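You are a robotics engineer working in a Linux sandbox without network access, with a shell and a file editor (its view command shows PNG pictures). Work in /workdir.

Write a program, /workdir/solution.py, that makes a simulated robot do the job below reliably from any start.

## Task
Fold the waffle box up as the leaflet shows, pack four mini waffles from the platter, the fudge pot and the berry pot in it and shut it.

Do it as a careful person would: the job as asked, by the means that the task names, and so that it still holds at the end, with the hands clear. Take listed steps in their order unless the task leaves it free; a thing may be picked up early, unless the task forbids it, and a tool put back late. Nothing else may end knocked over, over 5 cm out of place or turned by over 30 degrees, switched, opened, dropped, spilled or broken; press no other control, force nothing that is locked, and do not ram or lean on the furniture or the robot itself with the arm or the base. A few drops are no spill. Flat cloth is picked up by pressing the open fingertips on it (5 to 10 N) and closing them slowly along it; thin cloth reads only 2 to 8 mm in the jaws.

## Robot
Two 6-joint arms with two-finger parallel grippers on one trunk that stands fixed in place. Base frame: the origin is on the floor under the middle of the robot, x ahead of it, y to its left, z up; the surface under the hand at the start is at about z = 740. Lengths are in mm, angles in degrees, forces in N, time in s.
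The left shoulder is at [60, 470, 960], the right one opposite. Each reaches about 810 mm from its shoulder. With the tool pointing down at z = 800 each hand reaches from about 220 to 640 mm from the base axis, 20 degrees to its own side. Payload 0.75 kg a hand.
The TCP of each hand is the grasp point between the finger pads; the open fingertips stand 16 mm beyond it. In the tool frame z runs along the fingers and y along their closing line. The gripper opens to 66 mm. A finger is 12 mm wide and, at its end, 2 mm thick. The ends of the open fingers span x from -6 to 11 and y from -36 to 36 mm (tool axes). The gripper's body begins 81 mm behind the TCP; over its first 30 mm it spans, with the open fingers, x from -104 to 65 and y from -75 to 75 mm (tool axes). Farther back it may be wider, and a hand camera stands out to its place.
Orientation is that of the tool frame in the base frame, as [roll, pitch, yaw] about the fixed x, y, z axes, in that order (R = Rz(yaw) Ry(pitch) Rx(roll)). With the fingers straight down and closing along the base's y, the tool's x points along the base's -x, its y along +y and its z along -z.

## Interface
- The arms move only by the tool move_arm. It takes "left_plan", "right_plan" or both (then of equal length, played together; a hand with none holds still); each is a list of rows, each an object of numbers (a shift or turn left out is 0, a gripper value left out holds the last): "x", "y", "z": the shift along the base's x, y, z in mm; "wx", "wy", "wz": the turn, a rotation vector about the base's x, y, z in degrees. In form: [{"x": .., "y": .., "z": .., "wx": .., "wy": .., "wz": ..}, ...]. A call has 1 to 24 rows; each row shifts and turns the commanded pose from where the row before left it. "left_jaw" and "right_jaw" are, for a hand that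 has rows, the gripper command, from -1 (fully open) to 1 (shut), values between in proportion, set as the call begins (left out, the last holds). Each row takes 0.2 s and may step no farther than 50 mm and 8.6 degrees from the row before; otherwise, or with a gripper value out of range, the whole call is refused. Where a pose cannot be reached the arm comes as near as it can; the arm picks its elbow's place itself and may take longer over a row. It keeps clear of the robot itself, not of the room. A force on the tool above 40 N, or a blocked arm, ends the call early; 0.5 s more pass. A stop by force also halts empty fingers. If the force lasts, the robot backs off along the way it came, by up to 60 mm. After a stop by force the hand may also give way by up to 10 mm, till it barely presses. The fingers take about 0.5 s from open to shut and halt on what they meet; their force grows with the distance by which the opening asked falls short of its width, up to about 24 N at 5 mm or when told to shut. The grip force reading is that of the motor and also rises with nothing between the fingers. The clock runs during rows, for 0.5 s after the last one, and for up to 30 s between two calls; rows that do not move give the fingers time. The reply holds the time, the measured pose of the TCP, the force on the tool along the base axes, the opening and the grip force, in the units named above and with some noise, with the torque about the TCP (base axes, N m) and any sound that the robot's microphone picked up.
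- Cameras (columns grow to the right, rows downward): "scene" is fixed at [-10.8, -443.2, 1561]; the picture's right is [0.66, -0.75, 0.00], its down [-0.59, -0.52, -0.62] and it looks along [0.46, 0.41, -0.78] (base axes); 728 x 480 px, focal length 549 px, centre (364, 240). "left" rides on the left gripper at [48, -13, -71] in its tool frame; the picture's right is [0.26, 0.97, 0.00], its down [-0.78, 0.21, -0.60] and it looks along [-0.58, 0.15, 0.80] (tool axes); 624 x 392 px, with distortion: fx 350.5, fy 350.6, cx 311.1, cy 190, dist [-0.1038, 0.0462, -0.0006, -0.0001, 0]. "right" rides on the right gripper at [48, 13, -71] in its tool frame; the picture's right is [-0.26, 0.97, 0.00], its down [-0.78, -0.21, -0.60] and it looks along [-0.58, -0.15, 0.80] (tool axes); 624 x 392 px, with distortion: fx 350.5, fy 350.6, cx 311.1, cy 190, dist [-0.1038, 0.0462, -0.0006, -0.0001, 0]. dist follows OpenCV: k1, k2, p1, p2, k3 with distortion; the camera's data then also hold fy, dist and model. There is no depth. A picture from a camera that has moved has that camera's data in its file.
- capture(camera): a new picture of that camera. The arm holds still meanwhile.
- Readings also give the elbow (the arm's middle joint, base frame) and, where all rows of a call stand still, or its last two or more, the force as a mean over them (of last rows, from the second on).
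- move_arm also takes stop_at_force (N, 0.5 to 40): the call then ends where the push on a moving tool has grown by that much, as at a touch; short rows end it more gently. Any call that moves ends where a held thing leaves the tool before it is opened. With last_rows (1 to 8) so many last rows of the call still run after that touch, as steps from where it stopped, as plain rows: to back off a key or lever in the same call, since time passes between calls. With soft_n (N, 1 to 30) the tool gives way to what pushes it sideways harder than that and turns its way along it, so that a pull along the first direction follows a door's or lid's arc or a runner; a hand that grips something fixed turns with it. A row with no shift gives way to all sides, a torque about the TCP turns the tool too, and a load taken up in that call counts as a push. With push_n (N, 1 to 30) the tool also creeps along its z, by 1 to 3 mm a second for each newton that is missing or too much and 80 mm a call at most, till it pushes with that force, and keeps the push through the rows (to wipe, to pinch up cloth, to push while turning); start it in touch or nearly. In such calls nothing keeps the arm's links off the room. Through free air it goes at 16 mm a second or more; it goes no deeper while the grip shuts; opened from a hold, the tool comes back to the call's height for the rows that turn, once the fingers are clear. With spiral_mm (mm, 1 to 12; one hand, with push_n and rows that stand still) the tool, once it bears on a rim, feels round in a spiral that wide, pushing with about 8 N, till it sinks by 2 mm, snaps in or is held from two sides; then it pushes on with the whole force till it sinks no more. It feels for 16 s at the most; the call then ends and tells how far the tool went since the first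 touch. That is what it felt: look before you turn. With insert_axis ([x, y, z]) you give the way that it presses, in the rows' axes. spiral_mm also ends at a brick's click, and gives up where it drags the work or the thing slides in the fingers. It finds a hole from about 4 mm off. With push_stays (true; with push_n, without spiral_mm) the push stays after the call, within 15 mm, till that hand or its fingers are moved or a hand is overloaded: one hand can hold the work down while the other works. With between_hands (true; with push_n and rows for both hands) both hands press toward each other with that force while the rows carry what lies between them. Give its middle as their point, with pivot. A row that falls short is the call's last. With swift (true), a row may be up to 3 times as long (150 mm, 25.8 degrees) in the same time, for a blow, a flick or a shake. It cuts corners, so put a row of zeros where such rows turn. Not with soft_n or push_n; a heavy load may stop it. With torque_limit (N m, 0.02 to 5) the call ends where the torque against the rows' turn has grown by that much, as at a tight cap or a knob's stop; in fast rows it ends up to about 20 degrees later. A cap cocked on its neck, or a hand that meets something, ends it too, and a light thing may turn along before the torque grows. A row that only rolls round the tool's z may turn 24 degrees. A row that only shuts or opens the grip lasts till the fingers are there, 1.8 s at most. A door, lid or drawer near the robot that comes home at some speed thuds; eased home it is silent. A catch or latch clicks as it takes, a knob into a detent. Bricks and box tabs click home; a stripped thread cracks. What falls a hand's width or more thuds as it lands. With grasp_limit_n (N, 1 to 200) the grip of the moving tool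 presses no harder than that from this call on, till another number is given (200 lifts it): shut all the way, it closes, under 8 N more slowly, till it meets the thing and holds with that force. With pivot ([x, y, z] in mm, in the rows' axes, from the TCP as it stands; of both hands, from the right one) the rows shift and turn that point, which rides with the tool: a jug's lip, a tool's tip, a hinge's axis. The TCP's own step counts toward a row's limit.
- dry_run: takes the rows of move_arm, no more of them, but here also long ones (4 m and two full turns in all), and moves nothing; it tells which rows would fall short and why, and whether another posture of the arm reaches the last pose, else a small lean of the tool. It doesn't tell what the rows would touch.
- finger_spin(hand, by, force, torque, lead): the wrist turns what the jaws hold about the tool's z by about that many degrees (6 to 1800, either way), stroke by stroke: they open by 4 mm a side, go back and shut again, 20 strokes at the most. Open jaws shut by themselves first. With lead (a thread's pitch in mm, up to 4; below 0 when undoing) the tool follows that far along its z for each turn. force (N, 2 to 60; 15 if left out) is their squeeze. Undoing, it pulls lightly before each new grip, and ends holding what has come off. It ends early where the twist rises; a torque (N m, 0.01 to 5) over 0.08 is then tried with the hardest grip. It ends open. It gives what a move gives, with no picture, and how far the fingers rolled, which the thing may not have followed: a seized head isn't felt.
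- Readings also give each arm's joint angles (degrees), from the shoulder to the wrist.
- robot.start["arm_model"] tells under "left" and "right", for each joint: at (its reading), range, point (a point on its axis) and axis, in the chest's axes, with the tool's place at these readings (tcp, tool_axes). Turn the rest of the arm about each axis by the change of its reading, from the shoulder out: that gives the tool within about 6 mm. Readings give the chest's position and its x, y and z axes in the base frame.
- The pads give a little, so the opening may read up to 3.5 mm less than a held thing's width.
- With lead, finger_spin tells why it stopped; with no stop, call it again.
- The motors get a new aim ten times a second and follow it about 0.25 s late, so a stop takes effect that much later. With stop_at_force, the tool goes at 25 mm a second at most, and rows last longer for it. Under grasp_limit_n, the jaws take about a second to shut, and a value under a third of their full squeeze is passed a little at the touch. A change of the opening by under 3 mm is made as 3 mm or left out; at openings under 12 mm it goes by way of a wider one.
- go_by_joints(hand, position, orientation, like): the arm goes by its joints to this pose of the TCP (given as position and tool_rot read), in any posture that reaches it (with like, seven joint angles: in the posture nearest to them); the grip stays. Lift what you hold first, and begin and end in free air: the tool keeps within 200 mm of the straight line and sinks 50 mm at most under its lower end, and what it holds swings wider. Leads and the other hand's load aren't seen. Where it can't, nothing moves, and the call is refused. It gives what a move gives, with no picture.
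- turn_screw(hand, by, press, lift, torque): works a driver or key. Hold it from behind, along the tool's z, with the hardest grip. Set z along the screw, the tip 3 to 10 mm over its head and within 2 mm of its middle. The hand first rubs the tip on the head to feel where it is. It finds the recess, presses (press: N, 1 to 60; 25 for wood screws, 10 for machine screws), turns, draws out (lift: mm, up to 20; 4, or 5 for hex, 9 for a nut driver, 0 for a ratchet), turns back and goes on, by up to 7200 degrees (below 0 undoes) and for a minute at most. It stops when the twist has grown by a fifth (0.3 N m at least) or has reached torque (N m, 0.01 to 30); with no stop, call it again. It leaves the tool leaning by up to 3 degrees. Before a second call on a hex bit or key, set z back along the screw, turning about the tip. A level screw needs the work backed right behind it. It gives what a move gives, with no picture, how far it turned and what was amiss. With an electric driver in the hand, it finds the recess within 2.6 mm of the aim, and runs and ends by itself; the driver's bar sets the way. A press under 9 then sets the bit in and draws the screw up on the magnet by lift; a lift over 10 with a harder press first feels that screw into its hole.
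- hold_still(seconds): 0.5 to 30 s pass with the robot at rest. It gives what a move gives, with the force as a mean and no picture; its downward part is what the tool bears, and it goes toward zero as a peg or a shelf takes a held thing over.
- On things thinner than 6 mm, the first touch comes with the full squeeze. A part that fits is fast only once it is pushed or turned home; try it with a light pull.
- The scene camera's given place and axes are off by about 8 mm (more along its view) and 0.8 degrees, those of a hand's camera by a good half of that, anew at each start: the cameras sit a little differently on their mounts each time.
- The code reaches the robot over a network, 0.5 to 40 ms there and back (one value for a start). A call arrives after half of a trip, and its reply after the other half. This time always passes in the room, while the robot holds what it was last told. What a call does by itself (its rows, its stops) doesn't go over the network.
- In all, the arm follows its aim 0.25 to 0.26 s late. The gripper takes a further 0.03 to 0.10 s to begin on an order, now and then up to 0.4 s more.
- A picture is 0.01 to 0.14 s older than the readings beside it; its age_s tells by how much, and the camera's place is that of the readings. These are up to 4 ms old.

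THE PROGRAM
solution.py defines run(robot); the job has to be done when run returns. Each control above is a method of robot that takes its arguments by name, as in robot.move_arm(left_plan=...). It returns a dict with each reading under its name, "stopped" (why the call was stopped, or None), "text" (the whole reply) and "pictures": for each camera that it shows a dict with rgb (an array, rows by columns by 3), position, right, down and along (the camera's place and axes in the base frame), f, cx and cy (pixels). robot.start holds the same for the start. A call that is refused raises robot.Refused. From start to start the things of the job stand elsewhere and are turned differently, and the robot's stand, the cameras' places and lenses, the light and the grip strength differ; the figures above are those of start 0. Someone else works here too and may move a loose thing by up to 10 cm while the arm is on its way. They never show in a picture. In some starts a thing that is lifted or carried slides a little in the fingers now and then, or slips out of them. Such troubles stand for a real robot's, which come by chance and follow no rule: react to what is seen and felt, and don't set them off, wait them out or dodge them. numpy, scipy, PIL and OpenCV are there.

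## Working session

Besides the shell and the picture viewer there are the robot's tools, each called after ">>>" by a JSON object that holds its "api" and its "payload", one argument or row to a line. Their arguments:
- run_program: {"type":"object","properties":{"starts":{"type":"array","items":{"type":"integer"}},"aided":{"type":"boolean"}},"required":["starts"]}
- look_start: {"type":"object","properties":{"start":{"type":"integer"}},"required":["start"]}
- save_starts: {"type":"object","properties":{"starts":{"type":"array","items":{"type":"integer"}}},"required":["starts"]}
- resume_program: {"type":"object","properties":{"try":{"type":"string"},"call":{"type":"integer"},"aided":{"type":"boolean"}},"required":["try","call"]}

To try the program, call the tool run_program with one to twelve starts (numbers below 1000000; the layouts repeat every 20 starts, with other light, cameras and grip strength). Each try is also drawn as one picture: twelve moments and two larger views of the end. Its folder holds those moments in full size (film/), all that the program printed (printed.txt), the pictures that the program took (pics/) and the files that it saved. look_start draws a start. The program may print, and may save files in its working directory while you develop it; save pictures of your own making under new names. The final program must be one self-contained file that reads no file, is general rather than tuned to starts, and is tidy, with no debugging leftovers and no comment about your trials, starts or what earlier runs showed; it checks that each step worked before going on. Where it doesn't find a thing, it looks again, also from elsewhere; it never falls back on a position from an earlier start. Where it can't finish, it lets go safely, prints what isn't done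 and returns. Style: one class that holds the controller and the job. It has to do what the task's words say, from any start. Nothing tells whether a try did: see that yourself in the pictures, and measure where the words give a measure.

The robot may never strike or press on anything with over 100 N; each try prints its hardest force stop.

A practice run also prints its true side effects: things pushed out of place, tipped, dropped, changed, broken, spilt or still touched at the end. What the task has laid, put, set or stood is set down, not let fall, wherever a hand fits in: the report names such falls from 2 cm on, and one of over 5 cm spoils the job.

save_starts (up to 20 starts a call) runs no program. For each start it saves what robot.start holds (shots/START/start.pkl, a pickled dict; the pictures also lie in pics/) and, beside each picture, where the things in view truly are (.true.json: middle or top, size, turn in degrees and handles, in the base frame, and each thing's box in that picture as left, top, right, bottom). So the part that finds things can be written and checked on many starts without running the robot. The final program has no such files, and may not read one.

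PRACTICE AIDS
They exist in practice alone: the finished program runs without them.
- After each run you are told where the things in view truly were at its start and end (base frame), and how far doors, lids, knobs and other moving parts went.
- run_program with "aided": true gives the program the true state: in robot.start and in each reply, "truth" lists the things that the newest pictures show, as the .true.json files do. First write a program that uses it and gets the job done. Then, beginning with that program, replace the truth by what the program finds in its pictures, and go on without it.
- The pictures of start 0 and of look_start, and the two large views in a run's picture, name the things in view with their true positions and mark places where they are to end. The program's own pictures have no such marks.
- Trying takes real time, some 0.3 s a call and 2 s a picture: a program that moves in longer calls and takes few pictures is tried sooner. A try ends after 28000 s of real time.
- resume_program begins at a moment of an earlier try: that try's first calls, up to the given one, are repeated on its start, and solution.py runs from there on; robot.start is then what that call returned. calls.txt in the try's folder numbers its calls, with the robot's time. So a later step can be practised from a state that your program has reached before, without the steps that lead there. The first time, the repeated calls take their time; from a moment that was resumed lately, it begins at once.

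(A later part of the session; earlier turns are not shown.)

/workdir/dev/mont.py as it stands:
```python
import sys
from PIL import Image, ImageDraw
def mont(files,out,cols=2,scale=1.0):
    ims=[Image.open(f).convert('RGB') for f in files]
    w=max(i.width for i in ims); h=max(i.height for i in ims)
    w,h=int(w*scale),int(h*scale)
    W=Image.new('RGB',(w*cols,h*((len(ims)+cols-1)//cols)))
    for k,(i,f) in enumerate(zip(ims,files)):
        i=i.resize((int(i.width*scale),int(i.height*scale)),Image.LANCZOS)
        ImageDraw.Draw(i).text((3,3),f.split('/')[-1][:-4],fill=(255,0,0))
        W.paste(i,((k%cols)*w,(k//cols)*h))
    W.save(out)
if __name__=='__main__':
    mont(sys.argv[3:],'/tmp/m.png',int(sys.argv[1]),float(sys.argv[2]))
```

View /tmp/m.png

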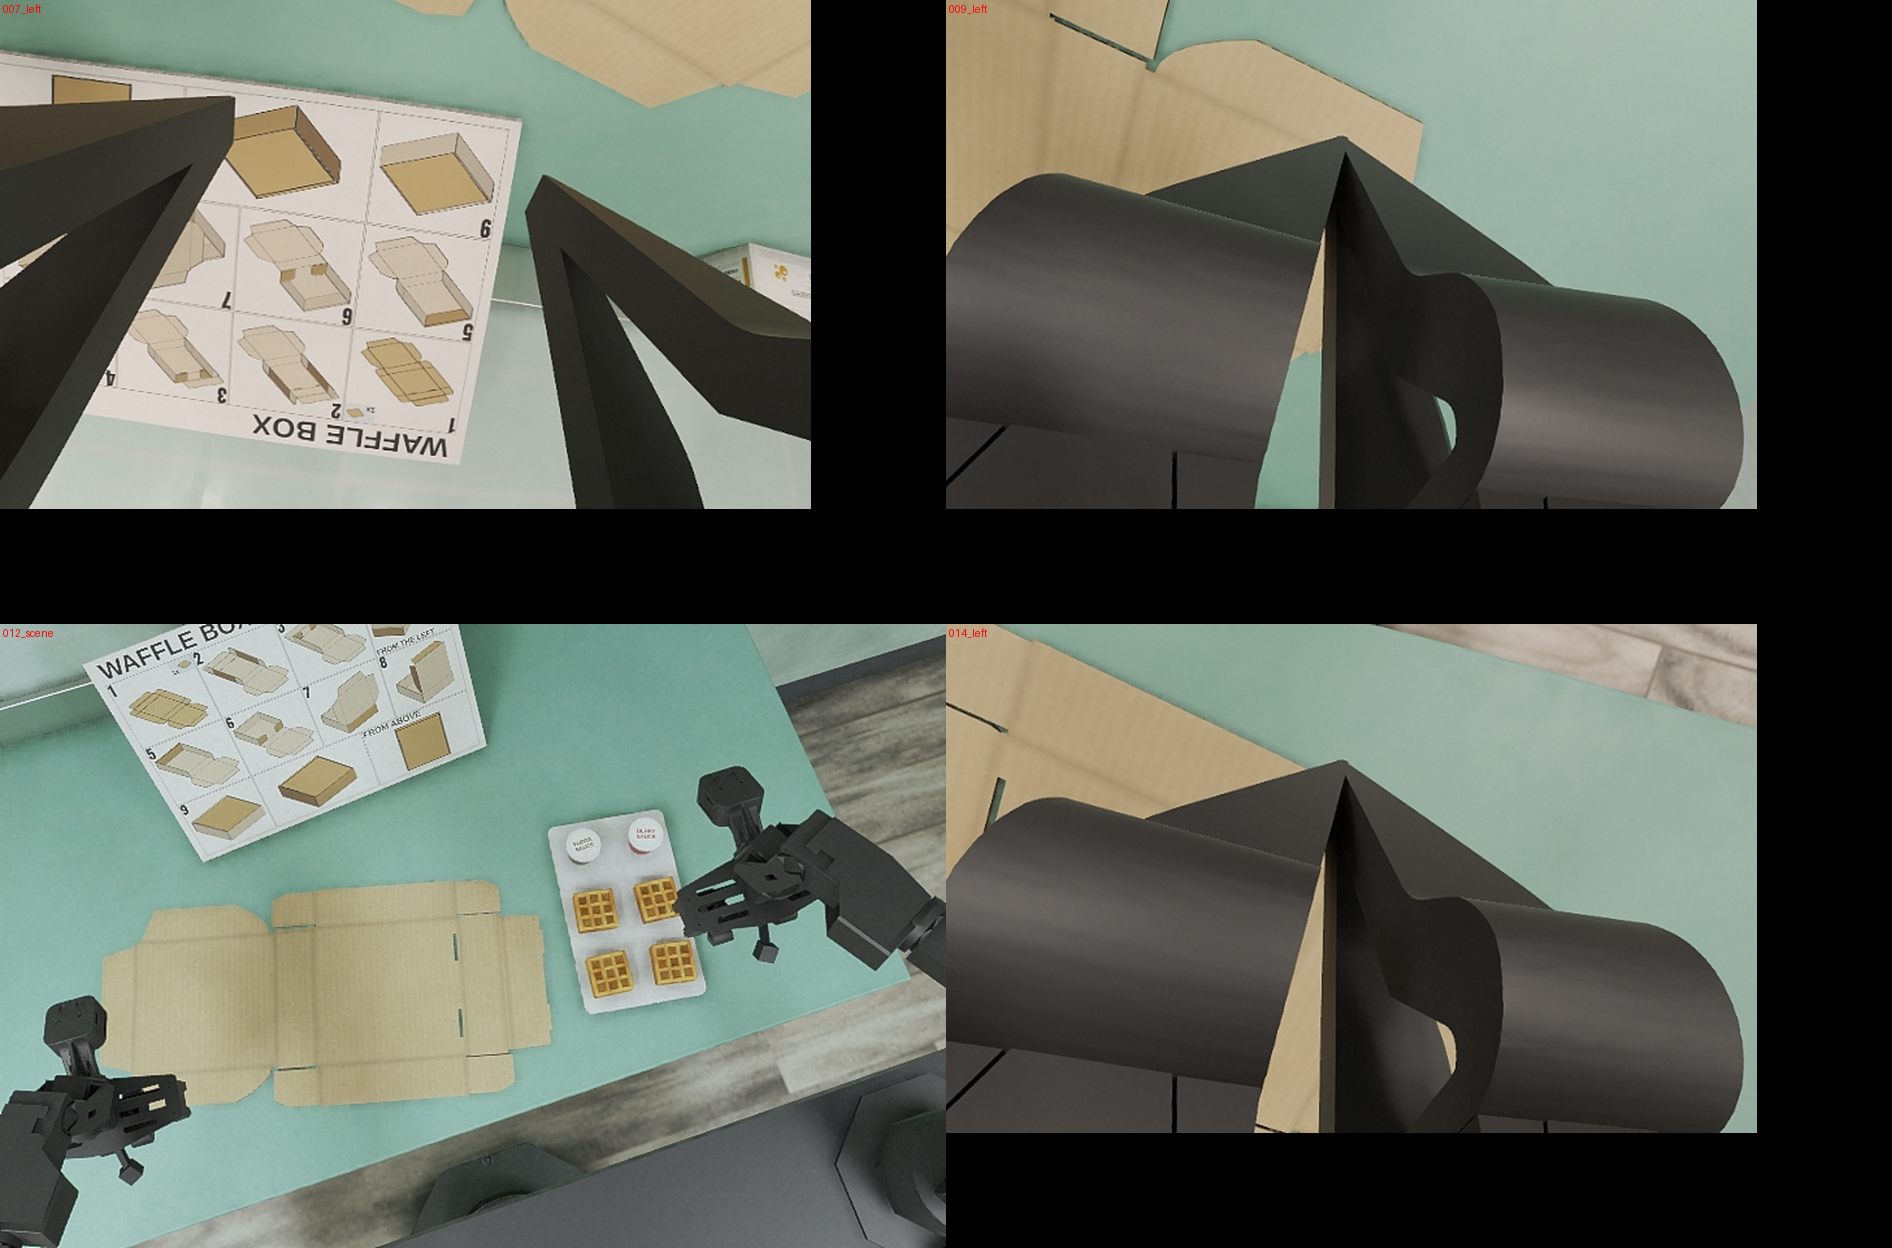

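```bash
cd /workdir; cat > dev/cam.py <<'EOF'
import numpy as np, json, cv2
from PIL import Image
def load(path):
    d=json.load(open(path[:-4]+'.json'))
    for k in ('position','right','down','along','dist'):
        if k in d: d[k]=np.array(d[k],float)
    d['rgb']=np.array(Image.open(path).convert('RGB'))
    return d
def project(c,P):
    P=np.asarray(P,float)-c['position']
    z=P@c['along']; x=P@c['right']/z; y=P@c['down']/z
    if 'dist' in c:
        k1,k2,p1,p2,k3=c['dist']; r2=x*x+y*y; g=1+k1*r2+k2*r2*r2+k3*r2**3
        x,y=x*g+2*p1*x*y+p2*(r2+2*x*x), y*g+p1*(r2+2*y*y)+2*p2*x*y
    return np.stack([c['cx']+c['f']*x,c['cy']+c.get('fy',c['f'])*y],-1)
def rectify(c,ctr,yaw,z,xr,yr,s):
    # rows: box x descending ; cols: box y descending
    xs=np.arange(xr[1],xr[0],-1/s); ys=np.arange(yr[1],yr[0],-1/s)
    X,Y=np.meshgrid(xs,ys,indexing='ij'); a=np.radians(yaw)
    P=np.stack([ctr[0]+X*np.cos(a)-Y*np.sin(a),ctr[1]+X*np.sin(a)+Y*np.cos(a),np.full_like(X,z)],-1)
    uv=project(c,P).astype(np.float32)
    return cv2.remap(c['rgb'],uv[...,0],uv[...,1],cv2.INTER_CUBIC)
EOF
python3 -c "
import sys; sys.path.insert(0,'dev')
from cam import *
c=load('runs/002_start3/pics/012_scene.png')
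s=2.6
im=rectify(c,(473,55),-14,743,(-170,170),(-240,400),s).copy()
for x in range(-150,151,50):
    r=int((170-x)*s); cv2.line(im,(0,r),(20,r),(255,0,0),1); cv2.putText(im,str(x),(22,r),0,0.4,(255,0,0))
for y in range(-200,401,50):
    r=int((400-y)*s); cv2.line(im,(r,0),(r,20),(255,0,0),1); cv2.putText(im,str(y),(r,30),0,0.4,(255,0,0))
Image.fromarray(im).save('/tmp/r.png')
"
```

```text
(no output)
```

View /tmp/r.png

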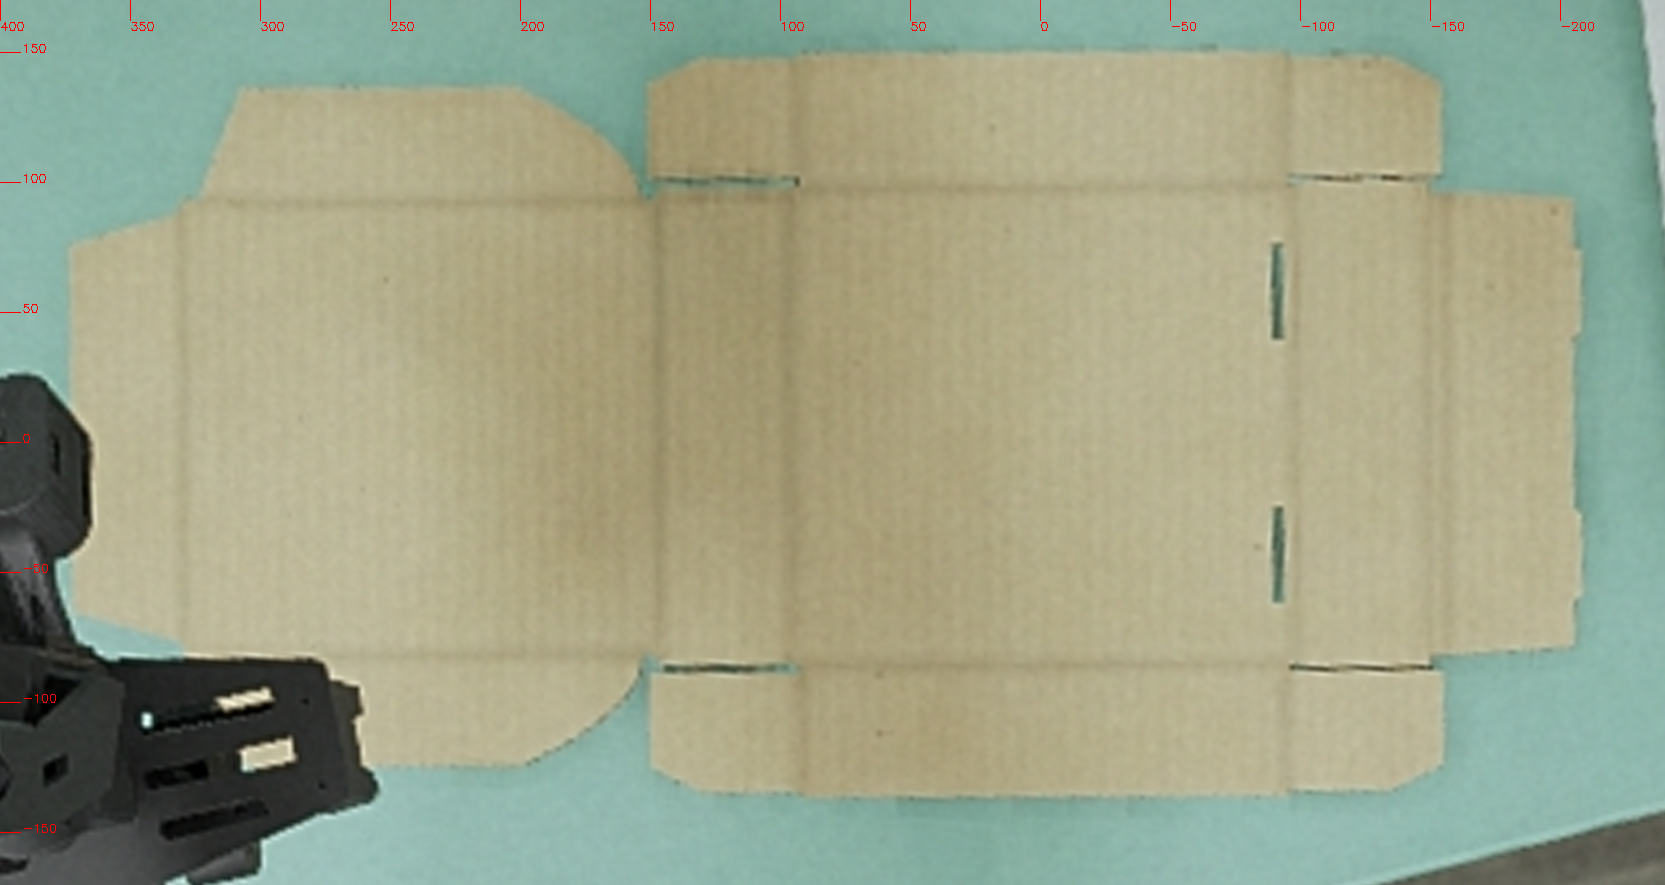

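```bash
cd /workdir; cat > dev/boxmodel.py <<'EOF'
import numpy as np
from scipy.spatial.transform import Rotation as Rot
# panel: parent, hinge point (flat, mid-plane), hinge axis, polygon (flat)
def mirror(poly): return [(-x,y) for x,y in poly][::-1]
side=[(91.7,-93.2),(143.2,-93.2),(143.2,93.2),(91.7,93.2)]
fear=[(95.4,-93.2),(95.4,-152.5),(131,-152.5),(141,-133),(141,-93.2)]
bear=[(x,-y) for x,y in fear][::-1]
wing=[(87.3,154),(97,158),(107,165),(116,175),(130.4,201),(130.4,308),(87.3,323)]
PANELS={
 'floor':(None,None,None,[(-91.7,-96.7),(91.7,-96.7),(91.7,96.7),(-91.7,96.7)]),
 'right side':('floor',(91.7,0),(0,-1),side),
 'left side':('floor',(-91.7,0),(0,1),mirror(side)),
 'right front ear':('right side',(118,-93.2),(-1,0),fear),
 'left front ear':('left side',(-118,-93.2),(-1,0),mirror(fear)),
 'right back ear':('right side',(118,93.2),(1,0),bear),
 'left back ear':('left side',(-118,93.2),(1,0),mirror(bear)),
 'front wall':('floor',(0,-96.7),(-1,0),[(-93,-96.7),(-93,-147.6),(93,-147.6),(93,-96.7)]),
 'wall top':('front wall',(0,-147.6),(-1,0),[(-89,-147.6),(-89,-154.4),(89,-154.4),(89,-147.6)]),
 'inner wall':('wall top',(0,-154.4),(-1,0),[(-89,-154.4),(-86.3,-204.5),(-68,-204.5),(-66,-207.5),(-34,-207.5),(-32,-204.5),(32,-204.5),(34,-207.5),(66,-207.5),(68,-204.5),(86.3,-204.5),(89,-154.4)]),
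 'back wall':('floor',(0,96.7),(1,0),[(-91.5,96.7),(91.5,96.7),(91.5,147.8),(-91.5,147.8)]),
 'lid':('back wall',(0,147.8),(1,0),[(-87.3,147.8),(87.3,147.8),(87.3,330.6),(-87.3,330.6)]),
 'lid flap':('lid',(0,330.6),(1,0),[(-83,330.6),(83,330.6),(71,374),(-71,374)]),
 'right lid wing':('lid',(87.3,240),(0,-1),wing),
 'left lid wing':('lid',(-87.3,240),(0,1),mirror(wing)),
}
def frames(ctr,yaw,ang={},R0=None):
    T={}
    for n,(par,hp,ax,poly) in PANELS.items():
        if par is None:
            T[n]=(Rot.from_euler('z',yaw,degrees=True).as_matrix() if R0 is None else R0,np.array([ctr[0],ctr[1],741.5 if len(ctr)<3 else ctr[2]]))
        else:
            R,t=T[par]; h=np.array([*hp,0.]); Q=Rot.from_rotvec(np.radians(ang.get(n,0))*np.array([*ax,0.])).as_matrix()
            T[n]=(R@Q,t+R@(h-Q@h))
    return T
def polys(ctr,yaw,ang={},dz=1.5):
    T=frames(ctr,yaw,ang)
    return {n:np.array([[x,y,dz] for x,y in PANELS[n][3]])@T[n][0].T+T[n][1] for n in T}
def draw(c,ps,project,col=(255,0,0),im=None):
    import cv2
    im=c['rgb'].copy() if im is None else im
    for n,P in ps.items():
        Q=np.concatenate([np.linspace(P[i],P[(i+1)%len(P)],12) for i in range(len(P))])
        d=Q-c['position']; z=d@c['along']; ok=(z>20)&(np.hypot(d@c['right'],d@c['down'])<1.3*z)
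        uv=project(c,Q)
        for i in range(len(Q)-1):
            if ok[i] and ok[i+1]: cv2.line(im,tuple(np.round(uv[i]*16).astype(int)),tuple(np.round(uv[i+1]*16).astype(int)),col,1,cv2.LINE_AA,4)
    return im
EOF
python3 -c "
import sys; sys.path.insert(0,'dev')
from cam import *; from boxmodel import *
ims=[]
for s in (0,3,5,9,12,18):
    c=load(f'shots/{s}/pics/000_left.png')
    b=[t for t in json.load(open(f'shots/{s}/pics/000_scene.true.json'))['things']+json.load(open(f'shots/{s}/pics/000_left.true.json'))['things'] if t['name']=='waffle box'][0]
    ims.append(draw(c,polys(b['centre'][:2],b['yaw']),project))
Image.fromarray(np.vstack([np.hstack(ims[:3]),np.hstack(ims[3:])])).save('/tmp/r.png')
"
```

```text
(no output)
```

View /tmp/r.png

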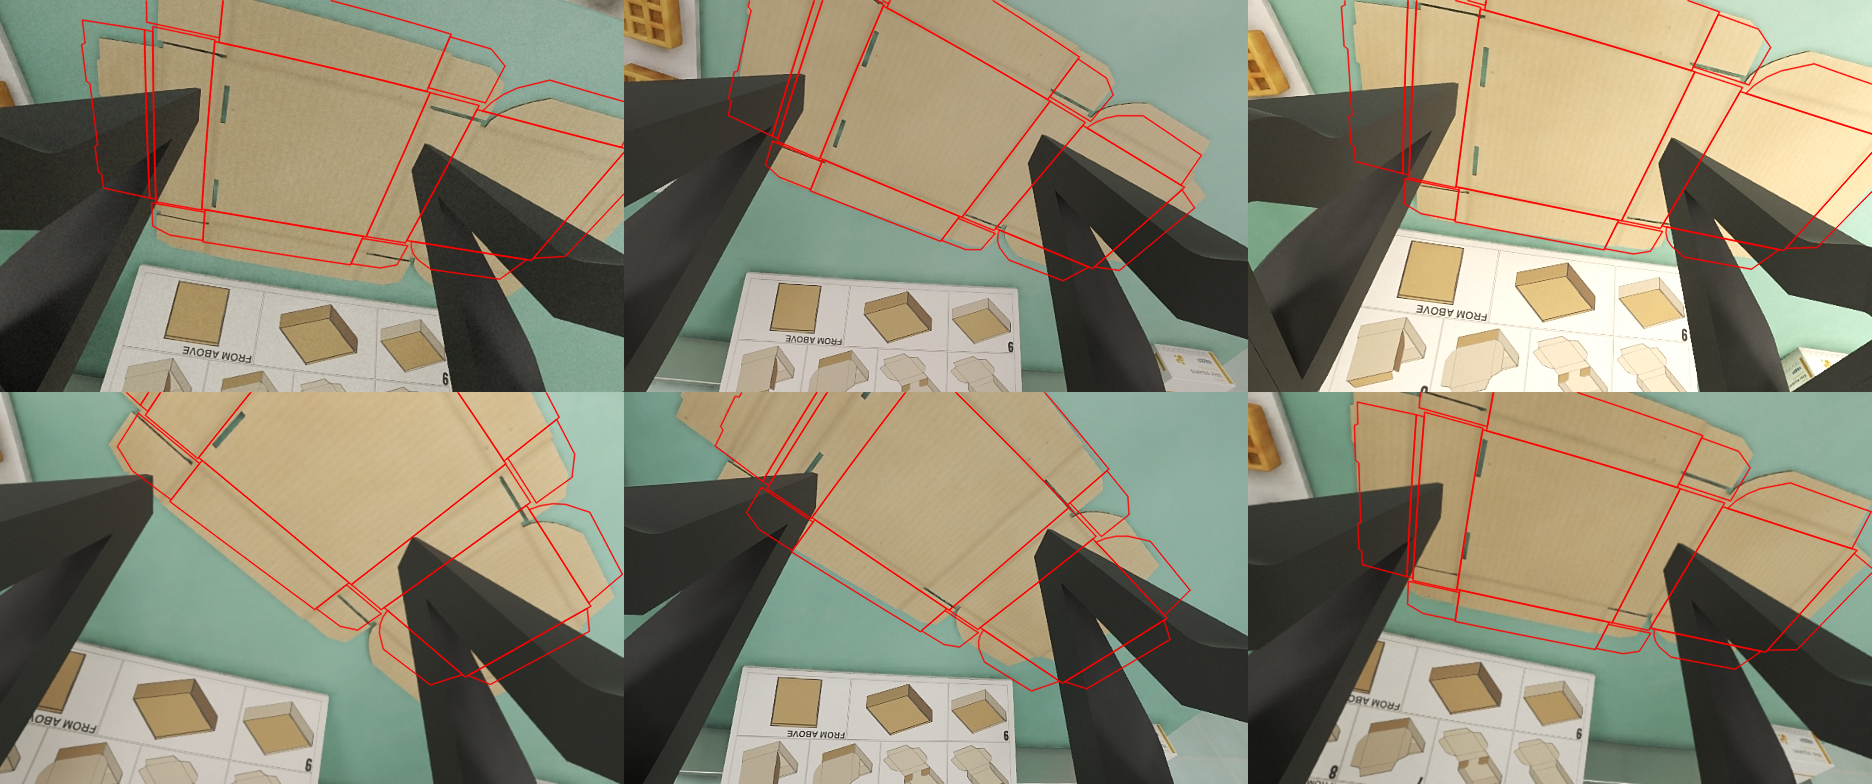

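```bash
cd /workdir
cat > dev/lib.py <<'EOF'
import numpy as np, time, pickle
from scipy.spatial.transform import Rotation as Rot
np.set_printoptions(precision=1,suppress=True,linewidth=200)
def R_of(rpy): return Rot.from_euler('xyz', rpy, degrees=True).as_matrix()
def rv(v): return Rot.from_rotvec(v,degrees=True).as_matrix()
def logR(R): return Rot.from_matrix(R).as_rotvec(degrees=True)
Rx=lambda a: rv([a,0,0]); Ry=lambda a: rv([0,a,0]); Rz=lambda a: rv([0,0,a])
D=R_of([180,0,180])
def unit(v): v=np.array(v,float); return v/np.linalg.norm(v)
def axes(z,y):
    z=unit(z); y=np.array(y,float); y=unit(y-z*(y@z)); return np.c_[np.cross(y,z),y,z]
def point(az,tilt,roll=0):
    """tool leaning: z has horizontal part toward azimuth az; roll 0: closing line level, camera below"""
    return Rz(az)@Ry(-tilt)@D@Rz(roll)
HANDS=('left','right')
class Dev:
    def __init__(s,robot,cmd=None):
        s.robot=robot; s.r=robot.start; s.log=[]
        s.truth={}; s.note(robot.start)
        if 'left_position' not in s.r: s.r=robot.hold_still(seconds=0.5)
        s.cmd=cmd or {h:[s.pos(h),s.rot(h)] for h in HANDS}
    def note(s,r):
        for t in r.get('truth',[]) or []: s.truth[t['name'].replace('waffle box ','')]=t
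    def pos(s,h): return np.array(s.r[h+'_position'])
    def rot(s,h): return R_of(s.r[h+'_tool_rot'])
    def force(s,h): return np.array(s.r[h+'_contact_force'])
    def cap(s,c):
        r=s.robot.capture(camera=c); s.note(r)
        s.log.append((c,{k:v for k,v in r['pictures'][c].items()},{k:v for k,v in s.r.items() if k not in('pictures','truth')},r.get('truth')))
        return r['pictures'][c]
    def save(s): pickle.dump(s.log,open('log.pkl','wb'))
    def state(s,tag='',cam='scene'):
        r=s.robot.capture(camera=cam); s.note(r)
        T={t['name'].replace('waffle box ',''):t for t in r['truth']}
        b=T.get('waffle box')
        print('  STATE',tag,b and (b['centre'],b['yaw'],b['tilt']),{''.join(w[0] for w in n.split())+('g' if 'wing' in n else ''):t['now'] for n,t in T.items() if 'now' in t and abs(t['now'])>0.5})
    def box(s):
        b=s.truth['waffle box']; return np.array([*b['centre'][:2],740.]),Rz(b['yaw']),b['yaw']
    def move(s,v=30,w=7,quiet=False,hold=0,**kw):
        paths={h:kw.pop(h) for h in HANDS if h in kw}
        for h in paths:
            if not isinstance(paths[h],list): paths[h]=[paths[h]]
        rows={h:[] for h in paths}; cur={h:list(s.cmd[h]) for h in paths}
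        for i in range(max([len(p) for p in paths.values()])):
            st={}
            for h,p in paths.items():
                P,R=p[min(i,len(p)-1)]; P=cur[h][0] if P is None else np.array(P,float); R=cur[h][1] if R is None else R
                st[h]=(P-cur[h][0],logR(R@cur[h][1].T)); cur[h]=[P,R]
            n=int(max([1]+[np.ceil(max(np.linalg.norm(d)/v,np.linalg.norm(o)/w)) for d,o in st.values()]))
            for h,(d,o) in st.items(): rows[h]+=[dict(zip(('x','y','z','wx','wy','wz'),map(float,np.r_[d,o]/n)))]*n
        for h in rows: rows[h]+=[{}]*hold
        N=len(next(iter(rows.values())))
        for i in range(0,N,24):
            s.r=s.robot.move_arm(**{h+'_plan':rows[h][i:i+24] for h in rows},**kw)
            if s.r['stopped']: break
        for h in paths:
            s.cmd[h]=cur[h]
            if not quiet: print(f"t{s.r['t']}",h,'cmd',cur[h][0],'err',s.pos(h)-cur[h][0],logR(s.rot(h)@cur[h][1].T),'F',s.force(h),'gap',s.r[h+'_finger_gap'],s.r[h+'_finger_force'])
        extra=[k for k in s.r if 'sound' in k or 'heard' in k]
        for k in extra: print('  SOUND',k,s.r[k])
        if s.r['stopped']:
            print('  STOPPED',s.r['stopped'])
            for h in paths: s.cmd[h]=[s.pos(h),s.rot(h)]
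        return s.r
    def by(s,h,d,**kw): return s.move(**{h:(s.cmd[h][0]+np.array(d,float),None)},**kw)
EOF
cat > solution.py <<'EOF'
import sys; sys.path.insert(0,'/workdir/dev')
from lib import *
def run(robot):
    d=Dev(robot)
    # finger shape: own camera at several openings, and the other camera
    d.move(left=([400,60,950],point(-90,60,0)),right=([400,-130,950],point(90,45,180-180)),left_jaw=-1)
    for j in (-1,-0.3,0.4,1):
        d.move(left=(None,None),left_jaw=j,hold=3); d.cap('left')
    d.cap('right'); d.cap('scene')
    d.move(left=([400,0,900],point(0,0,0)),right=([400,-130,950],point(90,35,0)),left_jaw=1)
    d.cap('right'); d.cap('scene')
    d.move(left=([400,0,900],point(-90,0,0)),left_jaw=-1)
    d.cap('right'); d.cap('scene')
    d.move(left=([400,0,900],point(-90,0,0)),left_jaw=1)
    d.cap('right'); d.cap('scene')
    d.save()
EOF
```

```text
(no output)
```

>>> {"api": "run_program", "payload": {
  "starts": [3],
  "aided": true
}}

```text
start 3: the program ran to its end; ended at 18 s after 20 calls; force stops 0; side effects: none; picture: runs/003_start3/film.png
truly, at the start (base frame, mm): waffle box middle [473.0, 55.0, 741.0], turned -14.0 degrees; mini waffle middle [399.0, -221.0, 758.0], turned -96.0 degrees; waffle box inside top [473.0, 56.0, 743.0], turned -14.0 degrees; mini waffle middle [387.0, -305.0, 758.0], turned -101.0 degrees; mini waffle middle [472.0, -317.0, 758.0], turned -95.0 degrees; mini waffle middle [484.0, -234.0, 758.0], turned -100.0 degrees; fudge pot middle [569.0, -246.0, 764.0], turned -89.0 degrees; berry pot middle [557.0, -329.0, 764.0], turned -109.0 degrees; waffle box left side middle [359.0, 84.0, 741.0], turned to 0.0 degrees (shut 90.0, open 0.0); waffle box left front ear middle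 [329.0, -35.0, 741.0], turned to -0.0 degrees (shut 90.0, open 0.0); platter middle [477.0, -275.0, 744.0], turned -98.0 degrees; waffle box front wall middle [442.0, -64.0, 741.0], turned to -0.0 degrees (shut 90.0, open 0.0); waffle box wall top middle [435.0, -92.0, 741.0], turned to -0.0 degrees (shut 90.0, open 0.0); waffle box inner wall middle [428.0, -119.0, 741.0], turned to 0.0 degrees (shut 90.0, open 0.0); waffle box left back ear middle [389.0, 202.0, 741.0], turned to 0.0 degrees (shut 90.0, open 0.0); waffle box back wall middle [503.0, 173.0, 741.0], turned to -0.0 degrees (shut 90.0, open 0.0)
truly, at the end (base frame, mm): waffle box middle [473.0, 55.0, 741.0], turned -14.0 degrees; mini waffle middle [399.0, -221.0, 758.0], turned -96.0 degrees; waffle box inside top [473.0, 56.0, 743.0], turned -14.0 degrees; mini waffle middle [387.0, -305.0, 758.0], turned -101.0 degrees; mini waffle middle [472.0, -317.0, 758.0], turned -95.0 degrees; mini waffle middle [484.0, -234.0, 758.0], turned -100.0 degrees; fudge pot middle [569.0, -246.0, 764.0], turned -89.0 degrees; berry pot middle [557.0, -329.0, 764.0], turned -109.0 degrees; waffle box front wall middle [442.0, -64.0, 741.0], turned to -0.0 degrees (shut 90.0, open 0.0); waffle box left front ear middle [329.0, -35.0, 741.0], turned to -0.0 degrees (shut 90.0, open 0.0); waffle box left side middle [359.0, 84.0, 741.0], turned to 0.0 degrees (shut 90.0, open 0.0); waffle box wall top middle [435.0, -92.0, 741.0], turned to -0.0 degrees (shut 90.0, open 0.0); waffle box inner wall middle [428.0, -119.0, 741.0], turned to 0.0 degrees (shut 90.0, open 0.0); waffle box right front ear middle [556.0, -93.0, 741.0], turned to -0.0 degrees (shut 90.0, open 0.0); waffle box right side middle [586.0,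 26.0, 741.0], turned to 0.0 degrees (shut 90.0, open 0.0); waffle box left back ear middle [389.0, 202.0, 741.0], turned to 0.0 degrees (shut 90.0, open 0.0)
truly, parts that move: waffle box left side turns from 90 (shut) to 0 (open) degrees: 0 at the start, 0 to 0 on the way, 0 at the end; waffle box left front ear turns from 90 (shut) to 0 (open) degrees: -0 at the start, -0 to -0 on the way, -0 at the end; waffle box front wall turns from 90 (shut) to 0 (open) degrees: -0 at the start, -0 to -0 on the way, -0 at the end; waffle box wall top turns from 90 (shut) to 0 (open) degrees: -0 at the start, -0 to -0 on the way, -0 at the end; waffle box inner wall turns from 90 (shut) to 0 (open) degrees: 0 at the start, 0 to 0 on the way, 0 at the end; waffle box left back ear turns from 90 (shut) to 0 (open) degrees: 0 at the start, 0 to 0 on the way, 0 at the end; waffle box back wall turns from 90 (shut) to 0 (open) degrees: -0 at the start, -0 to -0 on the way, -0 at the end; waffle box right front ear turns from 90 (shut) to 0 (open) degrees: -0 at the start, -0 to -0 on the way, -0 at the end
t3.6 left cmd [400.  60. 950.] err [-2.8  3.4  2.8] [ 0.4  1.4 -0.9] F [-2.9  2.2  0.1] gap 66.1 0.1
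t3.6 right cmd [ 400. -130.  950.] err [-0.6 -3.4 -4.5] [-0.2  0.8 -0.2] F [-2.5 -1.  -0.1] gap 66.1 0.1
t4.9 left cmd [400.  60. 950.] err [-2.8  3.   2.8] [ 0.3  1.5 -1. ] F [-2.6  4.   0. ] gap 66.1 0.0
t6.5 left cmd [400.  60. 950.] err [-2.3  2.7  3.4] [-0.1  1.5 -1.1] F [-2.7  0.6  0.8] gap 42.9 0.2
t8.0 left cmd [400.  60. 950.] err [-2.2  2.6  3.4] [-0.1  1.4 -1. ] F [-2.2  1.   0.5] gap 20.0 0.1
t9.6 left cmd [400.  60. 950.] err [-2.   2.5  3.4] [-0.1  1.4 -1. ] F [-2.6  0.4  0.1] gap 0.0 20.7
t13.2 left cmd [400.   0. 900.] err [-0.4  3.7  2.8] [-0.4 -0.4 -0.1] F [-4.7  6.9 -0.9] gap 0.0 21.0
t13.2 right cmd [ 400. -130.  950.] err [ 0.  -2.8 -2.6] [ 0.3  1.1 -0.1] F [-3.1 -0.8  0.1] gap 66.1 0.1
t16.4 left cmd [400.   0. 900.] err [-0.8  2.6  3. ] [0.1 1.7 0.4] F [-5.5  6.4 -0.5] gap 65.8 0.0
t17.5 left cmd [400.   0. 900.] err [-0.8  2.7 -2. ] [ 0.3  1.8 -0.1] F [-0.3 -1.2  0.3] gap 0.0 19.7
```

```bash
cd /workdir; P=runs/003_start3/pics; ls $P/*.png | tr '\n' ' '; python3 dev/mont.py 2 1.4 $P/0[1-9]*_right.png
```

```text
runs/003_start3/pics/000_left.png runs/003_start3/pics/000_right.png runs/003_start3/pics/000_scene.png runs/003_start3/pics/003_left.png runs/003_start3/pics/006_left.png runs/003_start3/pics/008_left.png runs/003_start3/pics/010_left.png runs/003_start3/pics/011_right.png runs/003_start3/pics/012_scene.png runs/003_start3/pics/014_right.png runs/003_start3/pics/015_scene.png runs/003_start3/pics/017_right.png runs/003_start3/pics/018_scene.png runs/003_start3/pics/020_right.png runs/003_start3/pics/021_scene.png 
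```

View /tmp/m.png

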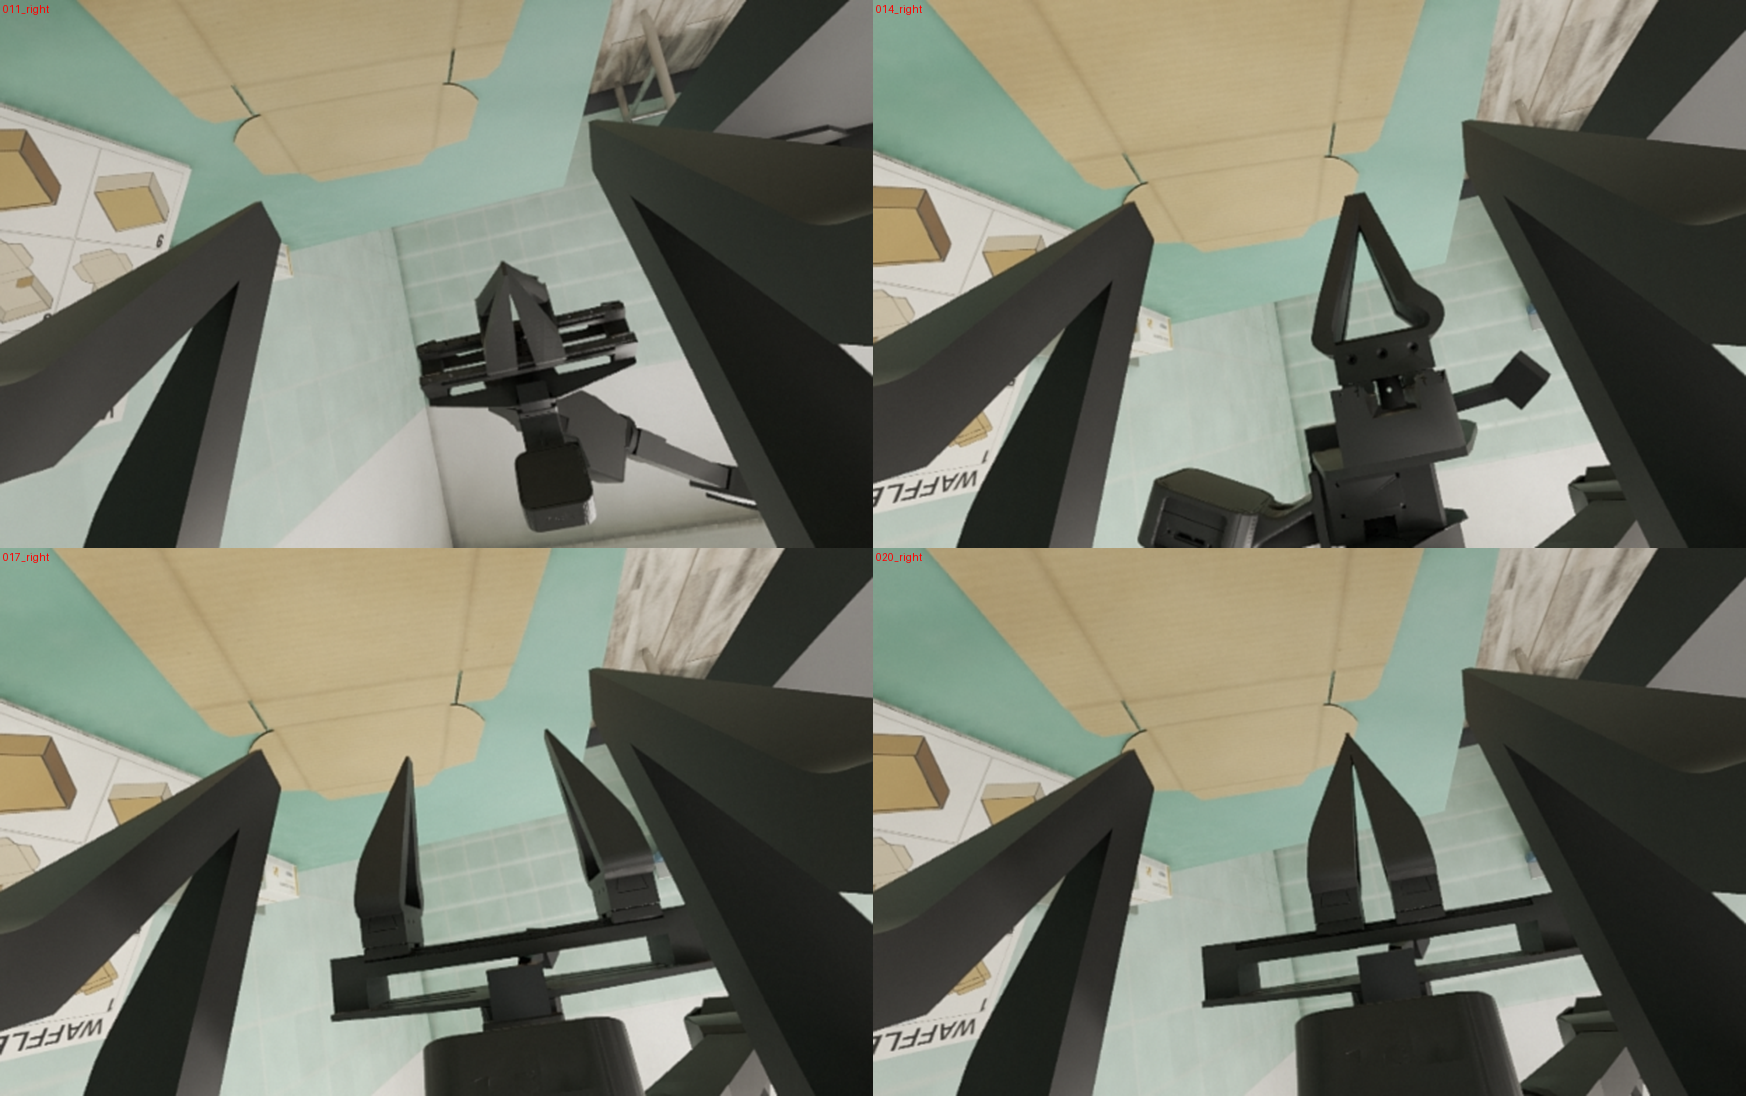

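```bash
cd /workdir; cat >> dev/cam.py <<'EOF'
def rays(c,uv):
    uv=np.atleast_2d(np.array(uv,float))
    K=np.array([[c['f'],0,c['cx']],[0,c.get('fy',c['f']),c['cy']],[0,0,1]])
    n=cv2.undistortPoints(uv[:,None,:],K,np.array(c.get('dist',np.zeros(5)),float))[:,0]
    return n[:,:1]*c['right']+n[:,1:]*c['down']+c['along']
def plane_view(c,o,ex,ey,xr,yr,s):
    X,Y=np.meshgrid(np.arange(xr[0],xr[1],1/s),np.arange(yr[1],yr[0],-1/s))
    uv=project(c,o+X[...,None]*ex+Y[...,None]*ey).astype(np.float32)
    im=cv2.remap(c['rgb'],uv[...,0],uv[...,1],cv2.INTER_CUBIC)
    im=(255*(im/255.)**0.55).astype(np.uint8)
    for x in range(int(np.ceil(xr[0]/10))*10,xr[1],10):
        r=int((x-xr[0])*s); im[:,r]=im[:,r]*0.6+np.array([100,0,0]); cv2.putText(im,str(x),(r,12),0,0.35,(255,0,0))
    for y in range(int(np.ceil(yr[0]/10))*10+10,yr[1],10):
        r=int((yr[1]-y)*s); im[r]=im[r]*0.6+np.array([100,0,0]); cv2.putText(im,str(y),(0,r),0,0.35,(255,0,0))
    return im
EOF
python3 -c "
import sys,pickle; sys.path.insert(0,'dev')
from cam import *; from lib import *
L=pickle.load(open('runs/003_start3/log.pkl','rb'))
ims=[]
for i,ax,off in ((6,0,(1,-15)),(10,1,(0,-12))):
    n,c,r,_=L[i]; R=R_of(r['left_tool_rot']); p=np.array(r['left_position'])
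    ims.append(plane_view(c,p+R[:,off[0]]*off[1],R[:,ax],R[:,2],(-90,90),(-130,40),5))
Image.fromarray(np.hstack(ims)).save('/tmp/r.png')
"
```

```text
(no output)
```

View /tmp/r.png

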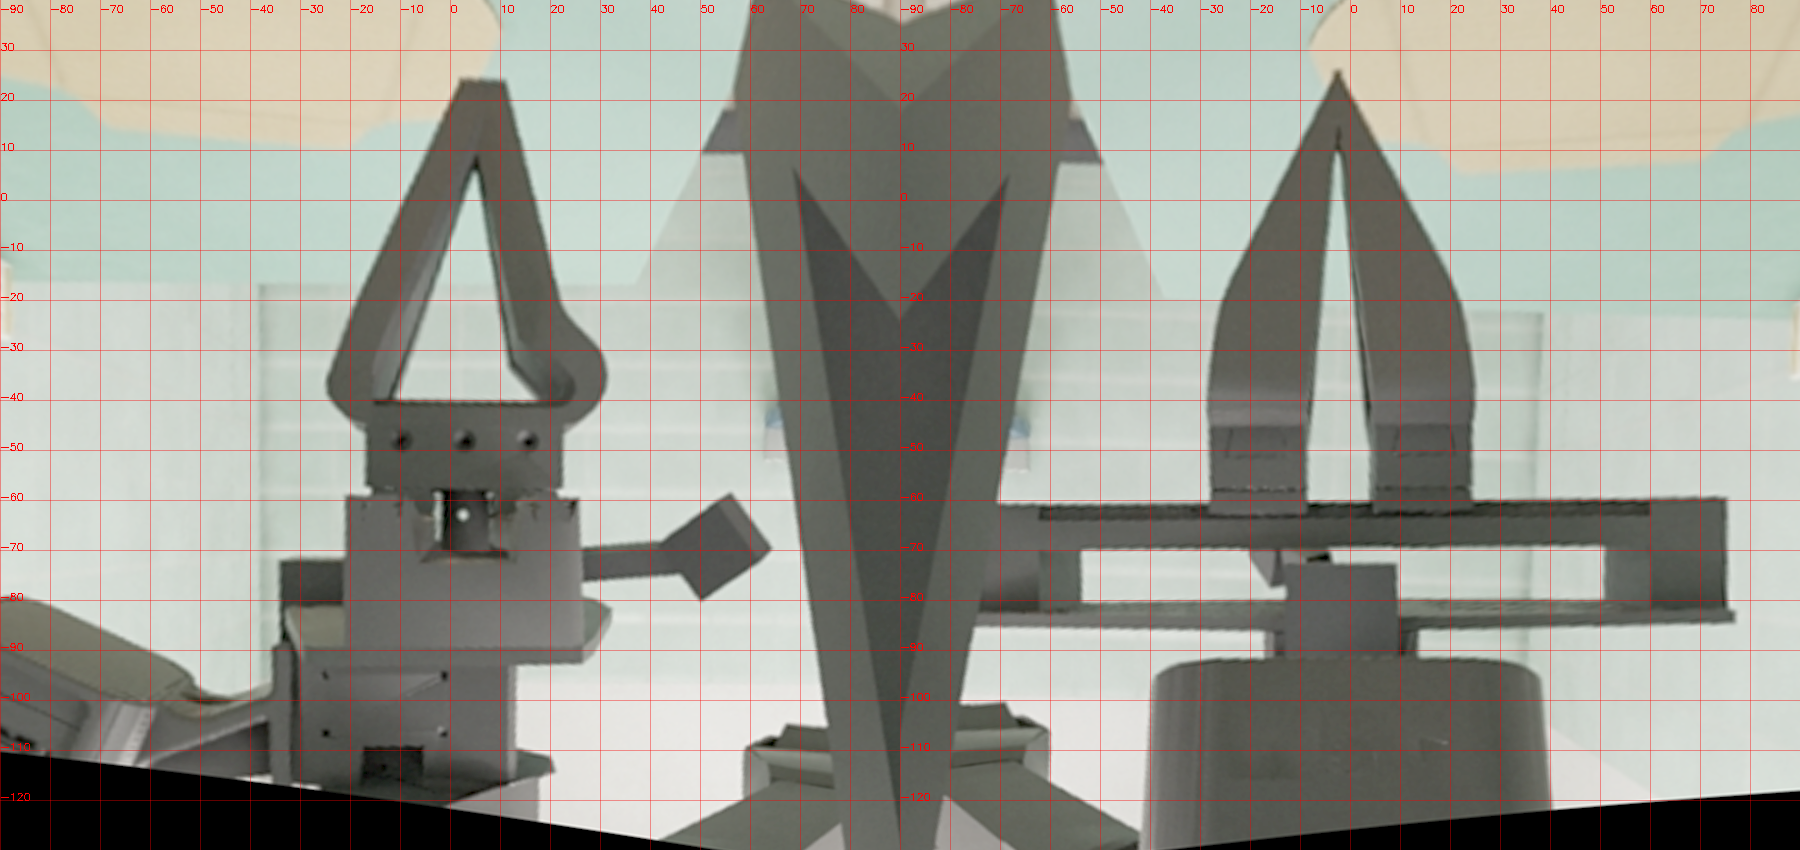

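```bash
cd /workdir
cat > solution.py <<'EOF'
import sys; sys.path.insert(0,'/workdir/dev')
from lib import *
def run(robot):
    d=Dev(robot); o,B,yaw=d.box()
    W=lambda x,y,z: o+B@np.array([x,y,z],float)
    # right holds the floor
    Rr=point(55,40); tipR=lambda p,R=Rr: (p-R@np.array([2.5,0,16]),R)
    Rl=point(yaw,50,-90); 
    sgn=1 if Rl[2,1]<0 else -1
    tipL=lambda p,R=Rl: (p-R@np.array([2.5,34*sgn,16]),R)
    d.move(right=tipR(W(-20,-60,120)),left=tipL(W(-170,40,150)),right_jaw=1,left_jaw=-1)
    d.move(right=tipR(W(-20,-60,20)),left=tipL(W(-170,40,20)))
    for z in (10,5,0,-5,-10):
        d.move(right=tipR(W(-20,-60,z)),left=tipL(W(-170,40,z)))
    d.cap('left')
    for x in (-150,-140,-130,-120):
        d.move(left=tipL(W(x,40,-8)),v=5)
        d.state(x,'left')
    d.state()
    d.save()
EOF
```

```text
(no output)
```

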